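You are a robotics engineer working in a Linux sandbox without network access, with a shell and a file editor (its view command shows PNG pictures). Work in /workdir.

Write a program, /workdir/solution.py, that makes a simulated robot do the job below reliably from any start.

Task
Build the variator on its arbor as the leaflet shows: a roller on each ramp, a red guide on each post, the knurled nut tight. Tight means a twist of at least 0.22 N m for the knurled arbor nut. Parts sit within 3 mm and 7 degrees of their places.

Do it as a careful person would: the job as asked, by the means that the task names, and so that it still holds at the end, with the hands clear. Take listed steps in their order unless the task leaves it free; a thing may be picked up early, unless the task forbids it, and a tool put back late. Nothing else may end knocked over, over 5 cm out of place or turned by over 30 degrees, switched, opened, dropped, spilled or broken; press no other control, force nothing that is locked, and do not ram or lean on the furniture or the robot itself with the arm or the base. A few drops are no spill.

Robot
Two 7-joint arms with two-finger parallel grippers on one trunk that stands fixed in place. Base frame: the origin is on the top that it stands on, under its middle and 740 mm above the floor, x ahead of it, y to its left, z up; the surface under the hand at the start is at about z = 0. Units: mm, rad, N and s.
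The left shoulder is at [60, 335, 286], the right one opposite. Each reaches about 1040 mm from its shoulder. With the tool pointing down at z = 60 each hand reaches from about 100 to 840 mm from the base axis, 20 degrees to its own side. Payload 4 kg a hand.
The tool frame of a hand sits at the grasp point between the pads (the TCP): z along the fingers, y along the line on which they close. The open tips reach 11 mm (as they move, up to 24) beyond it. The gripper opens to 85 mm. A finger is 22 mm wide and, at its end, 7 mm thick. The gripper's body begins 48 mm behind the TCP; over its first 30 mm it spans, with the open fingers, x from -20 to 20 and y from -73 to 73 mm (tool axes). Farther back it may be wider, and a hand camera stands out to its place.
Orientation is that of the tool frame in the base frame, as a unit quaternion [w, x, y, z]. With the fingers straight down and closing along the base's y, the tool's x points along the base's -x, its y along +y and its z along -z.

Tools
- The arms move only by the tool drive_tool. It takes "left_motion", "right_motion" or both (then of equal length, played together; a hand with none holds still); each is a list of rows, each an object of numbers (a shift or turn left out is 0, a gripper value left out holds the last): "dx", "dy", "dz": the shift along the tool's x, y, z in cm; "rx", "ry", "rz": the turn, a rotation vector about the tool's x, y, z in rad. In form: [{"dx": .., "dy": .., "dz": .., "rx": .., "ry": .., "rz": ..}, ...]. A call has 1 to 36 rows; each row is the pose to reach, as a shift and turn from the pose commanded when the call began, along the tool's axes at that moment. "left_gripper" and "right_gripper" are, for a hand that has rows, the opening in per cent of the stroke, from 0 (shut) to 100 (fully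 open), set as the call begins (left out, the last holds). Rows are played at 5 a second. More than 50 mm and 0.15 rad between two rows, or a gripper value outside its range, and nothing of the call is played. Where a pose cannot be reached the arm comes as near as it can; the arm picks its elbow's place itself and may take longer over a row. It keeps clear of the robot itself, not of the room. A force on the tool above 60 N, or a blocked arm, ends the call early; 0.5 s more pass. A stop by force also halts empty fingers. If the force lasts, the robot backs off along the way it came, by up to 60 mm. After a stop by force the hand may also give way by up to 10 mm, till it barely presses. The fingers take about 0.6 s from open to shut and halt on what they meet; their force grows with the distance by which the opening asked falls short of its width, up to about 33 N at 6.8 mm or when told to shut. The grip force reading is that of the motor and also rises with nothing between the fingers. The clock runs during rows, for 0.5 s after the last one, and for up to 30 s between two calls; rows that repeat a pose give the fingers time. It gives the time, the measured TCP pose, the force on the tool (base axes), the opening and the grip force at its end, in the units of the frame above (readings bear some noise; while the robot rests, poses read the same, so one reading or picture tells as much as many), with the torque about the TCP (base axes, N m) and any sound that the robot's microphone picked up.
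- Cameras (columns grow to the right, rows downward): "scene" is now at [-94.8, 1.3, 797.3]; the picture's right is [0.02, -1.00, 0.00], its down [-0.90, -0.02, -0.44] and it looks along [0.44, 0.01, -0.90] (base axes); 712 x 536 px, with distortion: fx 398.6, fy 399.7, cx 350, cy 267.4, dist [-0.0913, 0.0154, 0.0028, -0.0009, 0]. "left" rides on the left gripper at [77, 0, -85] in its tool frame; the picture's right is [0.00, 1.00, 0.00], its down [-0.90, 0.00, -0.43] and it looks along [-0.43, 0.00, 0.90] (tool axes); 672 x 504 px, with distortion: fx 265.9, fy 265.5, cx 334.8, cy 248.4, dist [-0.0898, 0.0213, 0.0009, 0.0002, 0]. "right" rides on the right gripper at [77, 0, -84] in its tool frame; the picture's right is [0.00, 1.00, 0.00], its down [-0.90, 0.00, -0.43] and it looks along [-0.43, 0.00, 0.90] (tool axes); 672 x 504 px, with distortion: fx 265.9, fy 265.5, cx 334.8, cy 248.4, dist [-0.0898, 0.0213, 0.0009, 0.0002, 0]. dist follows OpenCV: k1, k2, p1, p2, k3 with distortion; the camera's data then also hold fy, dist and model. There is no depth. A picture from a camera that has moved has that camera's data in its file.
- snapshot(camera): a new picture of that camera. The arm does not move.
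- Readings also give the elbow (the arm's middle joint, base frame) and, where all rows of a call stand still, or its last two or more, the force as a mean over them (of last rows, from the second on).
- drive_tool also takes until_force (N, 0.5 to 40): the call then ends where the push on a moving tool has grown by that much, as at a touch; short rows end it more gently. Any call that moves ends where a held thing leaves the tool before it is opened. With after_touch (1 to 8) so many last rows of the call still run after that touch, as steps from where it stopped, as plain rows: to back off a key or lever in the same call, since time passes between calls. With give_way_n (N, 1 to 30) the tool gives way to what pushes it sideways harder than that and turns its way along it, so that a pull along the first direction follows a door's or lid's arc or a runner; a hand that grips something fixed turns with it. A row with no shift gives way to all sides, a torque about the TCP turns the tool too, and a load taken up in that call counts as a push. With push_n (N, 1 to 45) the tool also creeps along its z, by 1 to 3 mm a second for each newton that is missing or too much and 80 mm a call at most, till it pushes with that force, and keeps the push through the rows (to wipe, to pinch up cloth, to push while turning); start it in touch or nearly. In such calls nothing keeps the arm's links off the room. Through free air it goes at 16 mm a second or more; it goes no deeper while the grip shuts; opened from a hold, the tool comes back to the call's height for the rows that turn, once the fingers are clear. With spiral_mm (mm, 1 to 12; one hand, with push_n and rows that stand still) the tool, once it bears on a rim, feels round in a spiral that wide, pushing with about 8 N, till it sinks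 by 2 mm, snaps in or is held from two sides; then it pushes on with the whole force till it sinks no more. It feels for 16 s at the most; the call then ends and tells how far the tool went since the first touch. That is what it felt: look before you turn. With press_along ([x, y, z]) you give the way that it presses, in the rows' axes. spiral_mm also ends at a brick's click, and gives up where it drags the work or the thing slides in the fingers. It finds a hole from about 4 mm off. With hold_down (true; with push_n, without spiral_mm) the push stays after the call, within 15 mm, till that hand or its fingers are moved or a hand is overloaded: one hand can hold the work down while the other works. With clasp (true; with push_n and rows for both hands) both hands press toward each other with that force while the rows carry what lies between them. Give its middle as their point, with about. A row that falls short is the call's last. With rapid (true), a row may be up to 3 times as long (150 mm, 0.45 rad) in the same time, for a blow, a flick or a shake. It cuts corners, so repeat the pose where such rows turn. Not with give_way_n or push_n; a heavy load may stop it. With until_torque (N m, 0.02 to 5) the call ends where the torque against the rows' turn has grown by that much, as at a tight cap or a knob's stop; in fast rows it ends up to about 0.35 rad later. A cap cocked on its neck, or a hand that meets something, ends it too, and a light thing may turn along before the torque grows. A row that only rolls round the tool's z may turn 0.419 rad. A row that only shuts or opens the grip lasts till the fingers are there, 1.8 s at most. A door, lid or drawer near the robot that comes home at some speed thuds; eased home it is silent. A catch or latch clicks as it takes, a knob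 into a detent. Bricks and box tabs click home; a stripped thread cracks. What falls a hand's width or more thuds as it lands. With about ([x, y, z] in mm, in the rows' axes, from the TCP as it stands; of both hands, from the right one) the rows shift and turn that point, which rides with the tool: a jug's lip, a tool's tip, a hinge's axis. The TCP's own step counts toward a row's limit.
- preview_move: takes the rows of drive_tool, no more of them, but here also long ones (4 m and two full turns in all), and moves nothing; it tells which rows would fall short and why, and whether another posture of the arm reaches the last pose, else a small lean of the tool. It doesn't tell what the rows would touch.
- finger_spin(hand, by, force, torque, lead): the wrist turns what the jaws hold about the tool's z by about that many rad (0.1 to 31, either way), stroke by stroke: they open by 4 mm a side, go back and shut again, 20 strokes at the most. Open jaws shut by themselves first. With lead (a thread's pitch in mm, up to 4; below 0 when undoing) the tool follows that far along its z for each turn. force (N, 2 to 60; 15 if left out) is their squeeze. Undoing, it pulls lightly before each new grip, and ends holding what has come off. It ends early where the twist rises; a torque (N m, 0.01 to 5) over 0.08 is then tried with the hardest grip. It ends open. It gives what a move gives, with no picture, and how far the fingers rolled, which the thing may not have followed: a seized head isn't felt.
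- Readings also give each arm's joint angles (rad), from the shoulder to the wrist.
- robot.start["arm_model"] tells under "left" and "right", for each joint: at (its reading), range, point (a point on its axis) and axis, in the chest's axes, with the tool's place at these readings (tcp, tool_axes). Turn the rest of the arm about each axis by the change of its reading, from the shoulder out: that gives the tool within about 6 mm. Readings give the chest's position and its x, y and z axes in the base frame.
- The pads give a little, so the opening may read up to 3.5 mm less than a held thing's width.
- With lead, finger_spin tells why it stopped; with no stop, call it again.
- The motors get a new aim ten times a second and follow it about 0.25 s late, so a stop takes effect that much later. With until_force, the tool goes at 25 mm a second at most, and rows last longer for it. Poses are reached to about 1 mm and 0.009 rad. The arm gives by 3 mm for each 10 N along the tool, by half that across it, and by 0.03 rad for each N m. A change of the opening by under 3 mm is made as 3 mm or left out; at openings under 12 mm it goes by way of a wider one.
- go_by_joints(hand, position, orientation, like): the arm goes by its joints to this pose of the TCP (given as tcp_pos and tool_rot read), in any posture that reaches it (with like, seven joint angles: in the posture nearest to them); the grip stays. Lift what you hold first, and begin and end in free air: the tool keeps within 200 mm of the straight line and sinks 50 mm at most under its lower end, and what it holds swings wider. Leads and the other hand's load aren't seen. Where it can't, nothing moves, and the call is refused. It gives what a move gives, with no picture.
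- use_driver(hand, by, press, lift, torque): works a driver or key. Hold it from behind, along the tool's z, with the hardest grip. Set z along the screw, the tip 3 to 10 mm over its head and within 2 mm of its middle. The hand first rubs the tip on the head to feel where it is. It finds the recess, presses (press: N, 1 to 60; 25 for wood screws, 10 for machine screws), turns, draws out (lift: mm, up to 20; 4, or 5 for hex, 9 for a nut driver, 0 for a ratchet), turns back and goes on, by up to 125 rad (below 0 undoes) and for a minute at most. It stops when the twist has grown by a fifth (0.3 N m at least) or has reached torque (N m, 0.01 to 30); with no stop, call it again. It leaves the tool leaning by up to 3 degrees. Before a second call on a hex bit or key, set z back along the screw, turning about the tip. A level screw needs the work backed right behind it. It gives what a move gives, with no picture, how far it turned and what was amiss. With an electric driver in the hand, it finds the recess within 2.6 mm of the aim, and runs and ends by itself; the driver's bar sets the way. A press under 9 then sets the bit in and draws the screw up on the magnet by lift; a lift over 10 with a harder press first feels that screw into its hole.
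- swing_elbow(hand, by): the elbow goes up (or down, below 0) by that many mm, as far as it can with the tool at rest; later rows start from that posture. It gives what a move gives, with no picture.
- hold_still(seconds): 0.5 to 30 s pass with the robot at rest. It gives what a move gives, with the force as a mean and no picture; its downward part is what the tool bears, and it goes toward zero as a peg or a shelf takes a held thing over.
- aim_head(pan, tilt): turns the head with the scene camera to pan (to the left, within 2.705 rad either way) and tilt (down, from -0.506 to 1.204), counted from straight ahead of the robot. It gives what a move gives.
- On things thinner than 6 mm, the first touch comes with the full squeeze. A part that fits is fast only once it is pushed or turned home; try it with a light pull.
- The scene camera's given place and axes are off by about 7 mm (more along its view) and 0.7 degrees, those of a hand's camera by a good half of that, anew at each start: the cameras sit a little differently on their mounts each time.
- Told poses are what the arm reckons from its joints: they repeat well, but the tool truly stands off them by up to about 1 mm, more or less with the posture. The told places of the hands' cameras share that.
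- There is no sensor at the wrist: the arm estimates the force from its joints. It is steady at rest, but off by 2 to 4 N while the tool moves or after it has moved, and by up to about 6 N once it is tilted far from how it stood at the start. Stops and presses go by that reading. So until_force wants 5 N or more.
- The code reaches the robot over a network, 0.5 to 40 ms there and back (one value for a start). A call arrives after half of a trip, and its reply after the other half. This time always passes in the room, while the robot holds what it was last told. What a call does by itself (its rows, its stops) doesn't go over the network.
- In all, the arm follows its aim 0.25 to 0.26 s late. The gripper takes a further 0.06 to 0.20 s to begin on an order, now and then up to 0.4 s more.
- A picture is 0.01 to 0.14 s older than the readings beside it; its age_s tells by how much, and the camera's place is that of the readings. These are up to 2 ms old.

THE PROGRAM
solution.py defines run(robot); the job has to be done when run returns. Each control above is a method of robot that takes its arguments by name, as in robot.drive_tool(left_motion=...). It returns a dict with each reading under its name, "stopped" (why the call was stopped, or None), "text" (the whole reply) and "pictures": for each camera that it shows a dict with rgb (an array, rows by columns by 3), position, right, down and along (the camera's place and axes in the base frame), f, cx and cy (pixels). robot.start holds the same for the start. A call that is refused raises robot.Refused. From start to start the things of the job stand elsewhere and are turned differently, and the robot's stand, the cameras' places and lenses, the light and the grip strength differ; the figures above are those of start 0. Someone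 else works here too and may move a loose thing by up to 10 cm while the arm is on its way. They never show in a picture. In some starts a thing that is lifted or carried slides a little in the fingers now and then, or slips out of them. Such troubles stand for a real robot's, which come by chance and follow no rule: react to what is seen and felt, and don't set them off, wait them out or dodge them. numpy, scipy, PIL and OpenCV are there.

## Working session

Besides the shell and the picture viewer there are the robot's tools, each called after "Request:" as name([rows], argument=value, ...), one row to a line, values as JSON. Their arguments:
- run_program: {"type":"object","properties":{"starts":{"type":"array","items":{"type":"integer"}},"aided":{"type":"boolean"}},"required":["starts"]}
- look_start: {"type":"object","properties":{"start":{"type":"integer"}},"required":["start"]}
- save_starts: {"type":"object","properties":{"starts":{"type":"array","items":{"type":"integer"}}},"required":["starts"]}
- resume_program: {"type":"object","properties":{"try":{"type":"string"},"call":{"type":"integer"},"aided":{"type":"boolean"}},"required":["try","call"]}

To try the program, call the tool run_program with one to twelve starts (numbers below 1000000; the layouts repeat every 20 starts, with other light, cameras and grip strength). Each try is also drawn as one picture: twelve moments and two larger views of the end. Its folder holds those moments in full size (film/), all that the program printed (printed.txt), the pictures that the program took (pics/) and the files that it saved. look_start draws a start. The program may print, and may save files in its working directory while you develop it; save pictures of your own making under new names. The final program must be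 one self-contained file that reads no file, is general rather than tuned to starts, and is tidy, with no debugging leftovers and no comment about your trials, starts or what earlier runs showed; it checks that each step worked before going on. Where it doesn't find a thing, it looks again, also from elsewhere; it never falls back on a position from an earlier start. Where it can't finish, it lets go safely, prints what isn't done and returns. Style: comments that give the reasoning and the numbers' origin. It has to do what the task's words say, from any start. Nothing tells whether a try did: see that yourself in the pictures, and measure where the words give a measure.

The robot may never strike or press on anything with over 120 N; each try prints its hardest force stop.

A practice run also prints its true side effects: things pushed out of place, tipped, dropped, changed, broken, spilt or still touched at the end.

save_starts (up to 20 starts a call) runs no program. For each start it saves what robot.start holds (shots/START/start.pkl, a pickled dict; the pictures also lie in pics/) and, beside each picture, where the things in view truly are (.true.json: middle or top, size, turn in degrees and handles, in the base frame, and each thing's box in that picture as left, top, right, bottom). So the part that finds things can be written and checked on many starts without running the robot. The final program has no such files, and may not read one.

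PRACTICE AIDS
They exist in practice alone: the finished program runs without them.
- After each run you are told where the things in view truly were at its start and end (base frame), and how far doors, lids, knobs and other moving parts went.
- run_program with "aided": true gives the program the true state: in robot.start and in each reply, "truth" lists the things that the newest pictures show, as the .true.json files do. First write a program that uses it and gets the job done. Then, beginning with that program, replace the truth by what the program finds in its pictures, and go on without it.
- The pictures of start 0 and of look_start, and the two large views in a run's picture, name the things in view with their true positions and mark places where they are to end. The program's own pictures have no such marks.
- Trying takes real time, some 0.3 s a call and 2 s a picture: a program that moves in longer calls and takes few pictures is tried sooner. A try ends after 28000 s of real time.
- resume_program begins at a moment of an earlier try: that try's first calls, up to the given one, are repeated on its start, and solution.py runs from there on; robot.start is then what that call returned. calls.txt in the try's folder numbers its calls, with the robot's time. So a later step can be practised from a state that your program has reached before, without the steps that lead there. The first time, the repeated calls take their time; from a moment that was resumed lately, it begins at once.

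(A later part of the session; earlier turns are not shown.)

```bash
cd /workdir && ls && wc -l src/* dev/* && cat build.py && cat src/10_geometry.py src/20_shapes.py src/25_kinds.py
```

```text
build.py
dev
pics
resume.py
runs
shots
solution.py
src
start0
truths.txt
   186 src/10_geometry.py
   132 src/20_shapes.py
   100 src/25_kinds.py
   200 src/30_vision.py
   182 src/40_arm.py
   211 src/50_bench.py
   280 src/60_finding.py
   224 src/70_planning.py
   406 src/80_job.py
    65 dev/ba.py
    27 dev/base.py
     2 dev/cal004.pkl
    51 dev/cam.py
    24 dev/col.py
    47 dev/dims.py
    67 dev/dims2.py
    10 dev/ed.py
    19 dev/fing.py
     8 dev/fix.py
    20 dev/kin.py
    76 dev/lib.py
    41 dev/p_job.py
    16 dev/p_reach.py
    28 dev/p_survey.py
    31 dev/rec.py
    10 dev/swiv.py
    16 dev/x_nut.py
    10 dev/x_torque.py
  2489 total
import sys,glob
s=''.join(open(f).read() for f in sorted(glob.glob('/workdir/src/*.py')))
if not sys.argv[1:]: s=''.join(l for l in s.splitlines(True) if '#DEV' not in l)
for t in sys.argv[1:]: s+='\n\n'+open(f'/workdir/dev/{t}.py').read()
open('/workdir/solution.py','w').write(s)
compile(s,'solution.py','exec'); print(len(s.splitlines()),'lines')
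from contextlib import suppress
from functools import cached_property, lru_cache
from itertools import product

import cv2
import numpy as np
from scipy.linalg import eigvalsh
from scipy.ndimage import maximum_filter
from scipy.optimize import least_squares
from scipy.spatial.transform import Rotation

PI = np.pi
UP = np.array([0.0, 0.0, 1.0])


# ---------------------------------------------------------------- poses
# A pose is a 4 x 4 matrix; lengths are in mm and angles in rad.

def pose(position=(0, 0, 0), turn=(0, 0, 0)):
    """Pose from a position and a rotation vector or rotation matrix."""
    T = np.eye(4)
    turn = np.asarray(turn, float)
    T[:3, :3] = cv2.Rodrigues(turn)[0] if turn.ndim == 1 else turn
    T[:3, 3] = position
    return T


def shift(x=0.0, y=0.0, z=0.0):
    return pose((x, y, z))


def spin(x=0.0, y=0.0, z=0.0):
    return pose(turn=(x, y, z))


def apply(T, points):
    return np.asarray(points, float) @ T[:3, :3].T + T[:3, 3]


def inverse(T):
    return np.linalg.inv(T)


def rotvec(R):
    return Rotation.from_matrix(R[:3, :3]).as_rotvec()


def unit(v):
    v = np.asarray(v, float)
    return v / np.maximum(np.linalg.norm(v, axis=-1, keepdims=True), 1e-9)


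def wrap(angle, period=2 * PI):
    return (angle + period / 2) % period - period / 2


def heading(v):
    return np.arctan2(v[1], v[0])


def slant(axis):
    """Angle between a unit vector and the vertical."""
    return np.arccos(np.clip(axis[..., 2], -1, 1))


def apart(A, B):
    """Level distance between two poses."""
    return np.linalg.norm(A[:2, 3] - B[:2, 3])


def grid(*axes):
    return np.stack(np.meshgrid(*axes, indexing="ij"), -1).reshape(-1, len(axes))


def steps(reach, step):
    """Values from -reach to reach that include 0."""
    n = int(round(reach / step))
    return np.arange(-n, n + 1) * step


# ---------------------------------------------------------------- shapes

class Shape:
    """A thing's model: solids that hide what is behind them, and edges that show in pictures."""

    def __init__(self, spacing=1.5):
        self.spacing = spacing              # between the samples along an edge
        self.points = np.zeros((0, 3))      # samples of the sharp edges
        self.tangents = np.zeros((0, 3))
        self.walls = []                     # round walls: their outline depends on the view
        self.tubes = []
        self.boxes = []

    def _edge(self, points, tangents):
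        self.points = np.vstack([self.points, points])
        self.tangents = np.vstack([self.tangents, np.broadcast_to(tangents, points.shape)])
        return self

    def line(self, a, b, frame=np.eye(4)):
        a, b = apply(frame, a), apply(frame, b)
        n = max(1, int(np.linalg.norm(b - a) / self.spacing))
        return self._edge(a + np.outer((np.arange(n) + 1) / (n + 1), b - a), unit(b - a))

    def outline(self, corners, frame=np.eye(4), closed=True):
        for a, b in zip(corners, corners[1:] + corners[:1] * closed):
            self.line(a, b, frame)
        return self

    def circle(self, radius, z, start=0.0, end=2 * PI, frame=np.eye(4)):
        n = max(8, int((end - start) * radius / self.spacing))
        a = start + (end - start) * (np.arange(n) + 0.5) / n
        points = np.c_[radius * np.cos(a), radius * np.sin(a), np.full(n, z)]
        tangents = np.c_[-np.sin(a), np.cos(a), np.zeros(n)]
        return self._edge(apply(frame, points), tangents @ frame[:3, :3].T)

    def wall(self, radius, low, high):
        self.walls.append((radius, np.arange(low + self.spacing / 2, high, self.spacing)))
        return self

    def tube(self, inner, outer, low, high):
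        self.tubes.append((inner, outer, low, high))
        return self

    def box(self, low, high, frame=np.eye(4)):
        self.boxes.append((np.array(low, float), np.array(high, float), inverse(frame)))
        return self

    def edges(self, eye):
        """Edge samples and their directions for a camera at eye (own axes)."""
        points, tangents = [self.points], [self.tangents]
        for radius, z in self.walls:
            out = np.hypot(eye[0], eye[1])
            if out > 1.5 * radius:
                for a in heading(eye) + np.array([-1, 1]) * np.arccos(radius / out):
                    points.append(grid([radius * np.cos(a)], [radius * np.sin(a)], z))
                    tangents.append(np.tile(UP, (len(z), 1)))
        return np.vstack(points), np.vstack(tangents)

    def hides(self, points, eye, grow):
        """Which points lie behind the solids, grown by grow, for a camera at eye (own axes)."""
        def behind(low, high, into=np.eye(4)):
            p = apply(into, points)
            ray = apply(into, eye) - p + 1e-9
            a, b = (low - grow - p) / ray, (high + grow - p) / ray
            return np.maximum(np.minimum(a, b).max(1), 0) < np.minimum(np.maximum(a, b).min(1), 1)

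        hidden = np.zeros(len(points), bool)
        if not behind(*self.bounds).any():
            return hidden
        for box in self.boxes:
            hidden |= behind(*box)
        ray = eye - points + 1e-9
        nearest = -(points[:, :2] * ray[:, :2]).sum(1) / (ray[:, :2] ** 2).sum(1)
        for inner, outer, low, high in self.tubes:
            a, b = (low - grow - points[:, 2]) / ray[:, 2], (high + grow - points[:, 2]) / ray[:, 2]
            a, b = np.clip(np.minimum(a, b), 0, 1), np.clip(np.maximum(a, b), 0, 1)
            at_a, at_b, least = (np.hypot(*(points[:, :2] + t[:, None] * ray[:, :2]).T)
                                 for t in (a, b, np.clip(nearest, a, b)))
            hidden |= (b > a) & (least < outer + grow) & (np.maximum(at_a, at_b) > inner - grow)
        return hidden

    def gap(self, points):
        """Distance of each point (own axes) from the solids; below 0 inside them."""
        beyond = [np.maximum(low - p, p - high)
                  for low, high, into in self.boxes for p in [apply(into, points)]]
        r, z = np.hypot(points[:, 0], points[:, 1]), points[:, 2]
        beyond += [np.c_[np.maximum((inner or -outer) - r, r - outer), np.maximum(low - z, z - high)]
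                   for inner, outer, low, high in self.tubes]
        return np.min([np.linalg.norm(np.maximum(b, 0), axis=1) + np.minimum(b.max(1), 0)
                       for b in beyond], axis=0)

    def bulk(self, step):
        """Points all through the solids, for tests of clearance."""
        def span(a, b):
            return np.linspace(a, b, max(2, int(np.ceil((b - a) / step)) + 1))
        cloud = [apply(inverse(into), grid(*map(span, low, high))) for low, high, into in self.boxes]
        for inner, outer, low, high in self.tubes:
            r, a, z = grid(span(inner, outer), span(0, 2 * PI * outer) / outer, span(low, high)).T
            cloud.append(np.c_[r * np.cos(a), r * np.sin(a), z])
        return np.vstack(cloud)

    @cached_property
    def bounds(self):
        corners = [apply(inverse(into), grid(*zip(low, high))) for low, high, into in self.boxes]
        corners += [[(-outer, -outer, low), (outer, outer, high)] for _, outer, low, high in self.tubes]
        return np.vstack(corners).min(0), np.vstack(corners).max(0)


# ---------------------------------------------------------------- the kit
# Sizes were measured on the parts. They are the kit's own; where things stand is always looked up.

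THIRDS = [spin(z=PI + k * 2 * PI / 3) for k in range(3)]    # posts and notches, x pointing outward
SIXTHS = [spin(z=PI / 6 + k * PI / 3) for k in range(6)]    # roller pockets, likewise
BOARD_TOP = 12.0


def ring(inner, outer, height, bevel=0.0):
    """A ring about z with its middle at the origin; its outer edges may be bevelled."""
    top = height / 2
    shape = Shape(1.0).tube(inner, outer, bevel - top, top - bevel).wall(outer, bevel - top, top - bevel)
    if bevel:
        shape.tube(inner, outer - bevel, -top, top).circle(outer, top - bevel).circle(outer, bevel - top)
    for z in (-top, top):
        shape.circle(inner, z).circle(outer - bevel, z)
    return shape


def pulley_shape():
    """Origin at its foot: hub, rim, flange, three posts and the walls of six roller pockets."""
    shape = Shape().tube(12.5, 15.5, 0, 28).tube(46.8, 49.5, 12, 28).tube(12.5, 53.6, 9.3, 11.3)
    shape.tube(15.5, 46.8, 11, 12).circle(12.5, 28).circle(46.7, 28).circle(49.7, 28.3).circle(53.7, 11.3)
    for pocket in SIXTHS:
        for y in (-7.6, 7.6):
            shape.line((17, y, 20), (40, y, 20), pocket)
        shape.box((21, 7.6, 12), (44, 12.1, 19.1), pocket).box((21, -12.1, 12), (44, -7.6, 19.1), pocket)
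        shape.box((28, -7.5, 12), (45, 7.5, 19.1), pocket @ spin(z=PI / 6))
    for post in THIRDS:
        shape.box((37, -2.5, 19), (47.1, 2.5, 40), post)
        shape.outline([(37.5, -1.4, 42), (46.6, -1.4, 42), (46.6, 1.4, 42), (37.5, 1.4, 42)], post)
        for y in (-2.5, 2.5):
            shape.line((37, y, 39.6), (37, y, 20), post).line((47.1, y, 39.6), (47.1, y, 28), post)
    return shape


def plate_shape():
    """Origin at its foot: a hub on a disc with three notches."""
    shape = Shape().tube(7.9, 13, 0, 11.75).tube(7.9, 22, 0, 4.9).tube(7.9, 31.85, 0, 3.8)
    shape.circle(7.9, 11.75).circle(13, 11.75)
    edge = np.arcsin(6.3 / 45.7)
    for notch in THIRDS:
        shape.circle(45.7, 3.45, edge, 2 * PI / 3 - edge, notch)
        shape.outline([(45.2, -6.3, 3.45), (31.85, -6.3, 3.8), (31.85, 6.3, 3.8), (45.2, 6.3, 3.45)],
                      notch, closed=False)
        for a in (0.36, 0.82, 1.28, 1.74):
            shape.box((25, -9.5, 0), (44.6, 9.5, 3.4), notch @ spin(z=a))
    return shape


def guide_shape():
    """Origin at its middle: a wide head above a narrow foot, with a slot that opens toward x."""
    shape = Shape(1.0).box((-6, -9, 0), (-2, 9, 8.5)).box((-6, -6, -8.5), (-2, 6, 8.5))
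    shape.outline([(-6, -9, 8.5), (6, -9, 8.5), (6, -2.9, 8.5), (-2, -2.9, 8.5),
                   (-2, 2.9, 8.5), (6, 2.9, 8.5), (6, 9, 8.5), (-6, 9, 8.5)])
    shape.line((-6, -4, -8.5), (-6, 4, -8.5))
    for side in (-1, 1):
        slot, foot, head = side * 2.9, side * 6, side * 9
        shape.box((-6, min(slot, head), 0), (6, max(slot, head), 8.5))
        shape.box((-6, min(slot, foot), -8.5), (6, max(slot, foot), 8.5))
        shape.outline([(-6, head, 8.5), (-6, head, 0), (6, head, 0), (6, head, 8.5)], closed=False)
        shape.line((-6, side * 4.5, -8.5), (6, side * 4.5, -8.5))
        for x in (-6, 6):
            shape.outline([(x, head, 0), (x, foot, 0), (x, foot, -7)], closed=False)
        for x in (-2, 6):
            shape.line((x, slot, 8.5), (x, slot, -7.5))
    return shape


def arbor_shape():
    """Origin on the table under its axis: base with four screws, collar, shaft and thread."""
    shape = Shape(2.0).box((-60, -65, BOARD_TOP), (60, 65, 27.3))
    shape.outline([(-60, -65, 27.3), (60, -65, 27.3), (60, 65, 27.3), (-60, 65, 27.3)])
    for x, y in grid([-50, 50], [-55, 55]):
        shape.circle(4.3, 28.2, frame=shift(x, y))
    shape.tube(0, 22, 27.3, 51.2).circle(22, 51.2).wall(22, 28, 51)
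    shape.tube(0, 7.5, 51.2, 98.5).wall(7.5, 52, 98.5).tube(0, 6, 98.5, 113).wall(6, 100, 112)
    return shape


def board_shape():
    """The board that the arbor is cleated to, in the arbor's axes."""
    shape = Shape(6.0).box((-147, -350, 0), (129, 350, BOARD_TOP))
    return shape.outline([(x, y, BOARD_TOP) for x, y in ((-147, -350), (129, -350), (129, 350), (-147, 350))])


def leaflet_shape():
    """Origin on the table under the middle of its lower edge; it leans back by 30 degrees."""
    face = shift(z=0.5) @ spin(y=PI / 6)
    shape = Shape(6.0).box((0, -210, 0), (60, 210, 305), face)
    return shape.outline([(0, -210, 0), (0, 210, 0), (0, 210, 305), (0, -210, 305)], face)


ARBOR, BOARD, LEAFLET = arbor_shape(), board_shape(), leaflet_shape()
CLEATS = Shape().box((-69, -31, 0), (69, 31, 21)).box((-31, -74, 0), (31, 74, 21))
TABLE = Shape().box((-2000, -2000, -100), (2000, 2000, 0))


# ---------------------------------------------------------------- the hand (tool axes)

CAMERA = np.array([77.0, 0.0, -85.0])


def fingertip(width):
    """How far the tips stand beyond the TCP. They swing on 57.5 mm links.

    That is 11 mm when open, and 0.7 mm more by which the arm hangs lower than it reckons."""
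    return np.sqrt(57.5 ** 2 - (width / 2 - 5.5) ** 2) - 32.3


@lru_cache(maxsize=None)
def fingers(width):
    """Pads, their backs, the links and the palm at a width in whole mm."""
    tip, y = fingertip(width), width / 2
    shape = Shape().box((-20, -40, -100), (20, 40, -48))
    for side in (np.eye(4), spin(z=PI)):
        shape.box((-11, y, tip - 37.5), (11, y + 7, tip), side)
        shape.box((-7.5, y + 7, tip - 37.5), (7.5, y + 12, tip - 6), side)
        shape.box((-20, y, -100), (20, min(73, y + 45), tip - 36), side)
    return shape


@lru_cache(maxsize=None)
def hand_points(width):
    """Points through the fingers (close together), the camera and the wrist."""
    pads, rest = Shape(), Shape()
    for box in fingers(width).boxes:
        (pads if box[1][0] < 12 else rest).boxes.append(box)
    rest.box((38, -45, -118), (101, 45, -82)).box((38, -45, -190), (80, 45, -165)).tube(38, 42, -350, -100)
    return np.vstack([pads.bulk(4.0), rest.bulk(18.0)])


# ---------------------------------------------------------------- kinds of parts

OUTWARD = spin(x=PI)        # a tool with its fingers down and its camera toward x
UPRIGHT, ON_EDGE = np.eye(4), spin(y=PI / 2)


def yaws(count, period=2 * PI):
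    return [spin(z=period * k / count) for k in range(count)]


def tilts(*rings):
    """Turns that tip z by each (angle, number of directions)."""
    return [T @ spin(y=angle) for angle, count in rings for T in yaws(count)]


def grips(width, height, frames, lean, depths, offsets=(0,)):
    """Ways to hold a part: (tool pose in its axes, width, cost).

    The pads close along a frame's y on a point of the part's axis at this height. The tool leans
    about y by up to lean, the tips pass the point by a depth, and the pads may sit to one side."""
    return [(shift(z=height) @ frame @ spin(y=tip) @ OUTWARD @ shift(offset, 0, depth - fingertip(width)),
             width, 0.5 * depths.index(depth) + 0.08 * abs(offset) + 0.2 * abs(wrap(tip, PI / 2)))
            for frame, tip, depth, offset in product(frames, steps(lean, PI / 12), depths, offsets)]


class Kind:
    """What is common to all parts of one sort."""

    def __init__(self, name, shape, holds, rests=(UPRIGHT,), askew=(), twins=(), colour=None, count=1, drop=0.0):
        self.name, self.shape, self.colour, self.count = name, shape, colour, count
        self.holds = holds
        self.drop = drop        # how far above its seat it may be let go, where the fingers reach no lower
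        self.rests = rests      # the ways it lies on a level top; the first is the way it is fitted
        self.round = not shape.boxes
        # Turns of a part that leans on something, and turns that leave it looking the same.
        self.askew = askew or tilts((0.35, 6), (0.7, 12), (1.1, 16), (PI / 2, 24))
        self.twins = np.array(twins or [flip @ T for flip in (UPRIGHT, spin(y=PI)) for T in yaws(24)])
        self.cloud = shape.bulk(4.0)
        self.radius = np.hypot(*self.cloud[:, :2].T).max()
        self.middle = np.mean(shape.bounds, axis=0) * UP

    def lying(self, turn, point):
        """Its pose when it is turned so and rests on a level top at point."""
        return pose(point) @ shift(z=-apply(turn, self.cloud)[:, 2].min()) @ turn

    def turns(self, thorough):
        """Turns to try on pictures; they lie 15 degrees apart about the vertical."""
        if self.round:
            return [UPRIGHT] + self.askew if thorough else [UPRIGHT] + tilts((PI / 2, 24))[:12] * (len(self.rests) > 1)
        about = yaws(24 // len(self.twins), 2 * PI / len(self.twins))
        return [T @ rest for rest in self.rests for T in about] + self.askew * thorough

    def tidy(self, T):
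        """The same pose of a round part, written with its z upward and its y level."""
        if not self.round:
            return T
        axis = T[:3, 2] * (1 if T[2, 2] >= 0 else -1)
        return pose(T[:3, 3]) @ spin(z=heading(axis)) @ spin(y=slant(axis))


ACROSS, BY_ENDS, BY_HUB = [UPRIGHT], [spin(x=PI / 2)], yaws(8, 2 * PI / 3)
SIDES, CORNERS = (0, -4, 4), (0, -4, 4, -8, 8)
LEANING_DISC = [lean @ T for lean in tilts((0.2, 6), (0.45, 10)) for T in yaws(10, 2 * PI / 3)]

SPACER = Kind("spacer", ring(7.8, 18, 5), grips(36, 0, ACROSS, 0.8, (4.5, 2.5, 0), CORNERS),
              colour="yellow", drop=6)
BOSS = Kind("drive boss", ring(8, 12, 33, 0.8),
            grips(24, 3, ACROSS, PI / 2, (5, 2.5), CORNERS) + grips(33, 0, BY_ENDS, 0, (6, 3), SIDES),
            rests=(UPRIGHT, ON_EDGE))
PULLEY = Kind("pulley", pulley_shape(), grips(31, 24, BY_HUB, 0.5, (3.6, 1.0, -1.2)),
              askew=LEANING_DISC, twins=yaws(3))
# In the pulley the fingers have to stay above the hub, so a roller is taken by the top of its ends.
# The shallowest holds are for one that has fallen into the pulley the wrong way.
ROLLER = Kind("roller", ring(3, 9, 14),
              grips(14, 0, BY_ENDS, 0, (-3.5, 2, -5.5), CORNERS)
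              + grips(18, 0, ACROSS, PI / 2, (4, 1.5, -1, -3.2), CORNERS),
              rests=(ON_EDGE, UPRIGHT), colour="yellow", count=6, drop=6)
PLATE = Kind("ramp plate", plate_shape(), grips(26, 9, BY_HUB, 0.3, (3.2, 0.4)),
             askew=LEANING_DISC, twins=yaws(3))
# A guide may lie on any of its six faces; on its side it may also tip onto its foot by 24 degrees.
GUIDE = Kind("guide", guide_shape(),
             grips(18, 4.25, yaws(2), PI, (3.2, 1), CORNERS)
             + grips(12, 0, [spin(z=PI / 2), spin(z=-PI / 2)], PI, (4, 1.5), CORNERS)
             + grips(17, 0, [spin(x=PI / 2), spin(x=-PI / 2)], PI, (4, 1.5), CORNERS),
             rests=(UPRIGHT, spin(y=PI / 2), spin(y=-PI / 2), spin(x=PI / 2), spin(x=-PI / 2),
                    spin(x=1.15), spin(x=-1.15), spin(x=PI)),
             askew=[lean @ T for T in yaws(15)
                    for lean in tilts((0.4, 7), (0.8, 12), (1.2, 15), (1.6, 16), (2.0, 15), (2.4, 11), (2.8, 6))],
             twins=yaws(1), colour="red", count=3, drop=1.5)
# The pads splay at their very ends and may squeeze a thin part out, so the washer is taken deep.
WASHER = Kind("washer", ring(6.6, 15, 3), grips(30, 0, ACROSS, 0.8, (6, 4, 2, 0), CORNERS), drop=4)
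NUT = Kind("nut", ring(6.8, 17, 15, 1.7), grips(34, 0, ACROSS, PI / 2, (5.5, 2.5, 0), CORNERS),
           rests=(UPRIGHT, ON_EDGE))
ORDER = [SPACER, BOSS, PULLEY, ROLLER, PLATE, GUIDE, WASHER, NUT]       # as the leaflet lists them

SHOULDER, SHAFT_TOP = 98.5, 114.0       # where the shaft narrows to its thread, and where that ends
# Heights on the arbor: its collar ends at 52 mm, and each part adds its own thickness.
STACK = {SPACER: 54.5, BOSS: 73.5, PULLEY: 57.0, PLATE: 90.0, WASHER: 103.5, NUT: 112.5}
```

```bash
cd /workdir && cat src/40_arm.py src/50_bench.py
```

```text
# ---------------------------------------------------------------- the arms

class Miss(Exception):
    """A step did not work; the work is looked at anew and the step is tried again."""


UPPER_ARM, FOREARM, WRIST = 420.8, 314.4, 309.5     # link lengths, from the arm model's joints
ROW_MM, ROW_RAD = 40.0, 0.125                       # a little under the limits of a row


def blend(A, B, share):
    """The pose that lies this share of the way from A to B."""
    return pose(A[:3, 3] + share * (B[:3, 3] - A[:3, 3]),
                pose(turn=share * rotvec(B @ inverse(A)))[:3, :3] @ A[:3, :3])


def differ(A, B):
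    """Distance and angle between two poses."""
    return np.linalg.norm(A[:3, 3] - B[:3, 3]), np.linalg.norm(rotvec(B @ inverse(A)))


class Arm:
    """One arm with its gripper and camera."""

    def __init__(self, robot, name):
        self.robot, self.name = robot, name
        foot, shoulder = robot.start["arm_model"][name]["point"][:2]
        self.shoulder = np.array([foot[0], foot[1], shoulder[2]]) + robot.start["chest position"]
        self.side = np.sign(self.shoulder[1])
        self.fix = np.eye(4)        # from the camera's told pose to its true one
        self.load = None            # the part in the fingers
        self.grip = None            # the tool's pose in that part's axes
        self.span = None            # the part's width between the pads
        self.barred = []            # poses that it could not get to
        self.read(robot.start)

    def read(self, reply):
        w, *xyz = reply[self.name + "_tool_rot"]
        self.tcp = pose(reply[self.name + "_tcp_pos"], Rotation.from_quat([*xyz, w]).as_matrix())
        self.aim = self.tcp         # the commanded pose, which rows count from
        self.width = reply[self.name + "_width"]
        self.moment = np.array(reply[self.name + "_moment"])
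        self.force = np.array(reply[self.name + "_force"])  #DEV
        self.wound = self.side * reply[self.name + "_joint angles"][6]      # about the tool's roll
        return reply

    def holding(self):
        """Whether the jaws stand at the load's width; the pads give by up to 3.5 mm."""
        return -4 < self.width - self.span < 2

    def check_grip(self):
        if self.load and not self.holding():
            raise Miss(f"the {self.load.kind.name} has slipped out of the fingers")

    def look(self):
        hand = [(fingers(int(round(self.width))), self.tcp)]
        return View(self.robot.snapshot(camera=self.name)["pictures"][self.name], self.fix, hand)

    # -- reach

    def stretch(self, T):
        """For an array of tool poses, how far each joint is from the middle (0) to the end (1) of its range.

        The joints are worked out for an elbow that stays up. Where they near their ends the arm
        swings its elbow low instead, and nothing keeps that off the table."""
        z, y = T[:, :3, 2], T[:, :3, 1]
        wrist = T[:, :3, 3] - WRIST * z - self.shoulder
        span, along = np.linalg.norm(wrist, axis=1), unit(wrist)
        level = unit(np.cross(UP, along))
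        dip = np.arccos(np.clip((FOREARM ** 2 + span ** 2 - UPPER_ARM ** 2) / (2 * FOREARM * span), -1, 1))
        fore = along * np.cos(dip)[:, None] - np.cross(along, level) * np.sin(dip)[:, None]
        hinge = unit(np.cross(fore, z))
        bend = np.arccos(np.clip((fore * z).sum(1), -1, 1))
        twist = np.arccos(np.clip((level * hinge).sum(1), -1, 1))
        roll = np.arccos(np.clip(-(hinge * y).sum(1), -1, 1))
        inward = -self.side * np.arctan2(wrist[:, 1], wrist[:, 0])
        return np.abs([(span - 490) / 230, (bend - 1.07) / 0.88, twist / 1.9, roll / 2.45,
                       (inward - 0.1) / 1.5, np.minimum(np.hypot(*wrist[:, :2].T) - 400, 0) / 190])

    def strain(self, T):
        """How awkward each of an array of tool poses is; infinite where it is out of reach."""
        shares = self.stretch(T)
        return np.where(shares.max(0) < 1, (shares ** 6).sum(0) + 0.1 * shares[3] ** 2, np.inf)

    def facing(self, point, roll=0.0, lean=(0.0, 0.0)):
        """Tool pose at a point. Roll and lean count from the arm's own direction to that point."""
        return (pose(point) @ spin(z=heading(point - self.shoulder)) @ spin(*lean)
                @ OUTWARD @ spin(z=roll))

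    def polar(self, T, wound=0.0):
        """A pose as the wrist's bearing and distance, the TCP's height, the lean and the roll.

        Paths that are even in these go round the arm's foot and never wind up the last joint."""
        wrist = T[:3, 3] - WRIST * T[:3, 2] - self.shoulder
        R = spin(z=-heading(wrist)) @ T
        lean = unit(np.cross(-UP, R[:3, 2])) * slant(-R[:3, 2])
        roll = wound + wrap(heading((OUTWARD @ spin(*-lean) @ R)[:3, 0]) - wound)
        return np.array([heading(wrist), np.hypot(*wrist[:2]), T[2, 3], *lean[:2], roll])

    @property
    def posture(self):
        """The present pose in those terms. The last joint tells which way round a roll near half a turn is."""
        return self.polar(self.aim, self.wound)

    def unpolar(self, values):
        bearing, distance, height, lean_x, lean_y, roll = values
        T = spin(z=bearing) @ shift(distance) @ spin(lean_x, lean_y) @ OUTWARD @ spin(z=roll) @ shift(z=WRIST)
        return shift(*self.shoulder[:2], height - T[2, 3]) @ T

    # -- motion

    def rows(self, poses):
        rows, turn = [], np.zeros(3)
        for S in inverse(self.aim) @ np.array(poses):
            # Past half a turn the rotation vector has to go on growing instead of flipping.
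            short = rotvec(S)
            turn = min(short, short - 2 * PI * unit(short), key=lambda r: np.linalg.norm(r - turn))
            rows.append(dict(zip(("dx", "dy", "dz", "rx", "ry", "rz"), np.r_[S[:3, 3] / 10, turn].tolist())))
            if np.linalg.norm(turn) > 5.4:
                break
        return {self.name + "_motion": rows}

    def drive(self, poses, width=None, free=True, **how):
        """Play poses as rows, and tell why the call was stopped, if it was."""
        order = self.rows(poses)
        if width is not None:
            order[self.name + "_gripper"] = float(np.clip(width / 0.85, 0, 100))
        way = differ(self.aim, poses[-1])[0]
        stopped = self.read(self.robot.drive_tool(**order, **how))["stopped"]
        if not stopped and differ(self.tcp, poses[-1])[0] > 8:
            stopped = "it fell short"
        if not stopped:
            # The commanded pose is not told. It is reckoned along, and in free air drawn toward the
            # reading: only a little after short moves, since the joints stick by up to a millimetre.
            self.aim = blend(poses[-1], self.tcp, free * min(0.8, 0.15 + way / 300))
        return stopped

    def follow(self, path, width=None, pace=1.0):
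        """Go along path(0..1) in free air, starting and stopping gently."""
        shares = np.linspace(0, 1, 41)
        poses = [path(s) for s in shares]
        effort = np.cumsum([0] + [np.max(np.divide(differ(a, b), (ROW_MM, ROW_RAD))) / pace + 1e-6
                                  for a, b in zip(poses, poses[1:])])
        calls = int(np.ceil(effort[-1] / 20))
        count = int(effort[-1] / calls) + 3
        speed = np.minimum(np.minimum(np.arange(1, count + 1), np.arange(count, 0, -1)), 2.0)
        for call in range(calls):
            marks = (call + np.cumsum(speed) / speed.sum()) * effort[-1] / calls
            poses = [path(s) for s in np.interp(marks, effort, shares)]
            stopped = self.drive(poses, width)
            self.check_grip()
            if stopped:
                self.barred.append(path(1))
                raise Miss(f"the {self.name} arm was held up: {stopped}")

    def move(self, goal, width=None, pace=1.0):
        start = self.aim
        self.follow(lambda s: blend(start, goal, s), width, pace)

    def allowed(self, poses):
        """Whether the robot itself finds all these poses in reach and clear of its own body."""
        return not any("fall short" in key for key in self.robot.preview_move(**self.rows(poses)))

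    def feel(self, goal, way, force, step):
        """Come to goal from the side that way points to, in rows of this step; tell if a touch ended it.

        The tool trails its aim by up to a millimetre, but steadily while it keeps its direction.
        So the rows count from the reading, and the first of them takes that error out."""
        while True:
            self.aim = self.tcp
            length = (self.tcp[:3, 3] - goal[:3, 3]) @ way
            count = max(1, int(np.ceil(length / step)))
            poses = [pose(way * length * (1 - (k + 1) / count)) @ goal for k in range(min(count, 36))]
            stopped = self.drive(poses, free=False, until_force=force)
            self.check_grip()
            if stopped or count <= 36:
                return bool(stopped)

    def jaws(self, width):
        self.drive([self.aim], width, free=False)


# ---------------------------------------------------------------- the bench

class Part:
    def __init__(self, kind):
        self.kind = kind
        self.pose = None        # where it was last seen or put
        self.fitted = False     # seen in its seat
        self.tight = False      # the nut only: its twist has been felt
        self.staged = 0         # times that it was set down to be gripped anew
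        self.poked = 0          # times that it was dragged for want of room


class Bench:
    """What is known of the work place, and the ways of the arms through it."""

    def __init__(self, robot):
        self.arms = [Arm(robot, name) for name in ("left", "right")]
        self.active = None      # the arm that is not parked
        self.parts = [Part(kind) for kind in ORDER for _ in range(kind.count)]
        # The robot's trunk and the arms' feet.
        self.body = [(Shape().tube(0, 55, 0, 800), np.eye(4))]
        self.body += [(Shape().tube(0, 48, 0, 340), pose([*arm.shoulder[:2], 0])) for arm in self.arms]
        self.arbor = self.board = self.leaflet = None
        self.snags = []         # tool poses at which a grip failed, as on a peg or chock, which are not modelled

    def of(self, kind):
        return [part for part in self.parts if part.kind is kind]

    @property
    def floors(self):
        return [(TABLE, np.eye(4))] + [(BOARD, self.board)] * (self.board is not None)

    @property
    def screens(self):
        """The tall things that no part can lie on."""
        return self.body + [(LEAFLET, self.leaflet)] * (self.leaflet is not None)

    def solids(self, but=None):
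        """(shape, pose) of all that stands on the table or the board, but for one part."""
        things = [(ARBOR, self.arbor), (CLEATS, self.arbor)]
        things += [(part.kind.shape, part.pose) for part in self.parts if part is not but]
        return self.screens + [thing for thing in things if thing[1] is not None]

    def floor(self, points):
        """Height of what a part would lie on there: table, board, arbor base, pulley or plate."""
        heights = np.zeros(points.shape[:-1])
        for (low, high, _), T in ((BOARD.boxes[0], self.board), (ARBOR.boxes[0], self.arbor)):
            p = apply(inverse(T), points)[..., :2]
            heights[((p > low[:2]) & (p < high[:2])).all(-1)] = high[2]
        for part, top in zip(self.of(PULLEY) + self.of(PLATE), (11.3, 3.5)):
            if part.fitted:
                heights[np.linalg.norm(points[..., :2] - part.pose[:2, 3], axis=-1) < 48] = part.pose[2, 3] + top
        return heights

    def room(self, points, solids, least=30.0):
        """Least distance of the points from these solids, as far as it is under least."""
        for shape, T in solids:
            own = apply(inverse(T), points)
            low, high = shape.bounds
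            near = own[((own > low - least) & (own < high + least)).all(1)]
            if len(near):
                least = min(least, shape.gap(near).min())
        return least

    def freedom(self, arm, T, width):
        """Room round the hand at a pose, and round what it holds."""
        points = hand_points(int(round(width)))
        if arm.load:
            points = np.vstack([points, apply(inverse(arm.grip), arm.load.kind.cloud)])
        return self.room(apply(T, points), self.floors + self.solids(arm.load))

    def route(self, arm, goal, width):
        """The lowest arch from the arm's pose to goal that is in reach and clear, or None."""
        a, b = arm.posture, arm.polar(goal)
        ends = np.array([self.freedom(arm, T, width) for T in (arm.aim, goal)])
        limits = np.maximum(arm.stretch(arm.aim[None]), 1) + 0.05
        shares = np.linspace(0, 1, int(np.clip(np.abs((b - a) / (0.05, 20, 20, 0.1, 0.1, 0.2)).max(), 5, 35)) + 1)
        # An arch may also draw the wrist toward 450 mm from the foot, away from the leaflet and the trunk.
        for rise, draw in sorted(grid([0, 25, 60, 110, 170], [0, 0.5, 1]), key=lambda arch: arch @ (1, 45)):
            def path(s):
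                values = a + (b - a) * s * s * (3 - 2 * s)
                values[1:3] += np.sin(PI * s) * np.array([draw * (450 - values[1]), rise])
                return arm.unpolar(values)
            poses = np.array([path(s) for s in shares[1:]])
            # The arm lags and cuts corners, so it keeps 18 mm off things, except near the ends.
            ways = np.linalg.norm(poses[:, None, :3, 3] - [arm.aim[:3, 3], goal[:3, 3]], axis=2)
            needs = np.minimum((ends + 0.15 * ways).min(1), 19) - 1
            if ((arm.stretch(poses) < limits).all()
                    and all(self.freedom(arm, T, width) > need for T, need in zip(poses, needs))
                    and arm.allowed(poses)):
                return path
        return None

    def travel(self, arm, goal, width=None):
        """Take an arm to goal; one arm works at a time, so the other is parked first."""
        if self.active not in (None, arm):
            self.park(self.active)
        self.active, widest = arm, max(arm.width, width or 0)
        path = self.route(arm, goal, widest)
        if path is None:
            # No single arch does it, so the way is split at an easy pose high above the bench.
            bearing, _, _, _, _, roll = (arm.posture + arm.polar(goal)) / 2
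            path = self.route(arm, arm.unpolar((bearing, 420, 200, 0, 0, roll)), widest)
            if path is not None:
                arm.follow(path)
                path = self.route(arm, goal, widest)
        if path is None:
            arm.barred.append(goal)
            raise Miss(f"no clear way for the {arm.name} arm")
        arm.follow(path, width)

    def park(self, arm):
        """Out to its own side, where it is clear of the work and out of the pictures."""
        self.travel(arm, arm.facing(arm.shoulder + (170, arm.side * 250, 0)))
        self.active = None


# ---------------------------------------------------------------- the arbor and the cameras

def blobs(mask, least=4):
    """Middles of a mask's patches in pixels, the largest first."""
    _, _, stats, middles = cv2.connectedComponentsWithStats(mask.astype(np.uint8))
    return [middles[k] for k in np.argsort(-stats[:, 4]) if k and stats[k, 4] >= least]


def find_arbor(view):
    """The arbor's pose in a picture from the head, or None. Its base is the one large blue thing."""
    best, found = 0.4, None
    for pixel in blobs(view.layer("colour", "blue") > 0.5, 300)[:8]:
        x, y, _ = view.onto(pixel, 28)
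        poses = [pose((x, y, 0), (0, 0, yaw)) for yaw in steps(0.7, 0.05)]
        T = search(ARBOR, poses, grid(steps(24, 2), steps(24, 2), [0]), [view], 1.0)[0][1]
        T = fit(ARBOR, T, [view], (5, 5, 0, 0, 0, 0.05))
        score = match(ARBOR, T, [view])
        if score > best:
            best, found = score, T
    return found


def find_leaflet(view, arbor):
    """The leaflet's pose in the arbor's axes, from a picture from the head.

    That camera's told pose is rough, so the board's outline serves as the ruler."""
    board = fit(BOARD, arbor, [view], (3, 3, 15, 0.01, 0.01, 0.02), 6)
    poses = [board @ pose((x, y, 0), (0, 0, yaw))
             for x, y, yaw in grid(np.arange(120, 260, 20), steps(200, 40), steps(0.2, 0.04))]
    found = search(LEAFLET, poses, grid(steps(10, 3.3), steps(20, 4), [0]), [view], 1.5)[:8]
    found = [fit(LEAFLET, T, [view], (10, 10, 1, 0.005, 0.01, 0.03), 4) for _, T in found]
    return inverse(board) @ max(found, key=lambda T: match(LEAFLET, T, [view]))


# Roll, lean and the arbor's place in tool axes for the views that measure a hand camera's mount.
# Rolls show its place across the tool, leans its place along it, and offsets how it is turned.
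MOUNT_VIEWS = [(0.0, (0, 0), (45, 0, 150)), (0.0, (0, 0), (40, 95, 125)), (0.0, (0, 0), (40, -95, 125)),
               (0.9, (0.3, 0), (55, 0, 125)), (1.9, (0, 0), (25, 30, 135)), (0.4, (0, 0.35), (60, -30, 125)),
               (-0.9, (-0.3, 0), (55, 0, 125)), (-1.9, (0, 0), (25, -30, 135))]


def adjust(views, guesses, fix, arbor):
    """The camera's mount and the arbor's pose that agree best with all views. Corrects the views."""
    sights = []
    for view, seen in zip(views, guesses):
        for pixels in (6, 2):
            seen = fit(ARBOR, seen, [view], (10, 10, 10, 0.03, 0.03, 0.03), pixels)
        rows, _, weights = edge_equations(ARBOR, seen, view, 1.5)
        # A view errs by its edges (a pixel each) and by the arm's own pose (0.3 mm, 2 mrad).
        doubt = np.linalg.inv(rows.T * weights @ rows + 1e-3 * np.eye(6))
        doubt += np.diag(np.repeat([0.3, 0.002], 3) ** 2)
        sights.append((view, seen, np.linalg.cholesky(np.linalg.inv(doubt)).T))

    def poses(p):
        return pose(p[:3], p[3:6]), pose((*p[6:8], 0), (0, 0, p[8]))

    def misfit(p):
        fix, arbor = poses(p)
        errors = [p[:6] / (4, 4, 6, 0.01, 0.01, 0.01)]
        for view, seen, weight in sights:
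            due = view.pose @ inverse(view.told @ fix) @ arbor
            errors.append(weight @ np.r_[due[:3, 3] - seen[:3, 3], rotvec(due @ inverse(seen))])
        return np.concatenate(errors)

    start = np.r_[fix[:3, 3], rotvec(fix), arbor[:2, 3], heading(arbor[:3, 0])]
    fix, arbor = poses(least_squares(misfit, start, x_scale="jac", loss="huber", f_scale=2.0).x)
    for view in views:
        view.pose = view.told @ fix
    return fix, arbor


def calibrate(bench, arm):
    """Measure a hand camera's mount and the arbor's pose together.

    The told mount is off by about 5 mm, and the guides have half a millimetre of play."""
    views, arbor = [], bench.arbor
    for roll, lean, place in MOUNT_VIEWS:
        try:
            bench.travel(arm, arm.facing(apply(arbor, (0, 0, 28)), roll, lean) @ shift(*np.negative(place)), 85)
        except Miss:
            continue
        view = arm.look()
        near = steps(15 if views else 39, 1.5)
        score, seen = search(ARBOR, [arbor @ spin(z=yaw) for yaw in steps(0.04, 0.02)],
                             grid(near, near, [0]), [view], 1.5)[0]
        if score > 0.12:
            arm.fix, arbor = adjust(views + [view], [arbor] * len(views) + [seen], arm.fix, arbor)
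            views.append(view)
    views = [view for view in views if match(ARBOR, arbor, [view]) > 0.35]
    if len(views) < 4:
        raise Miss(f"the {arm.name} camera did not see the arbor well enough")
    arm.fix, bench.arbor = adjust(views, [arbor] * len(views), arm.fix, arbor)
```

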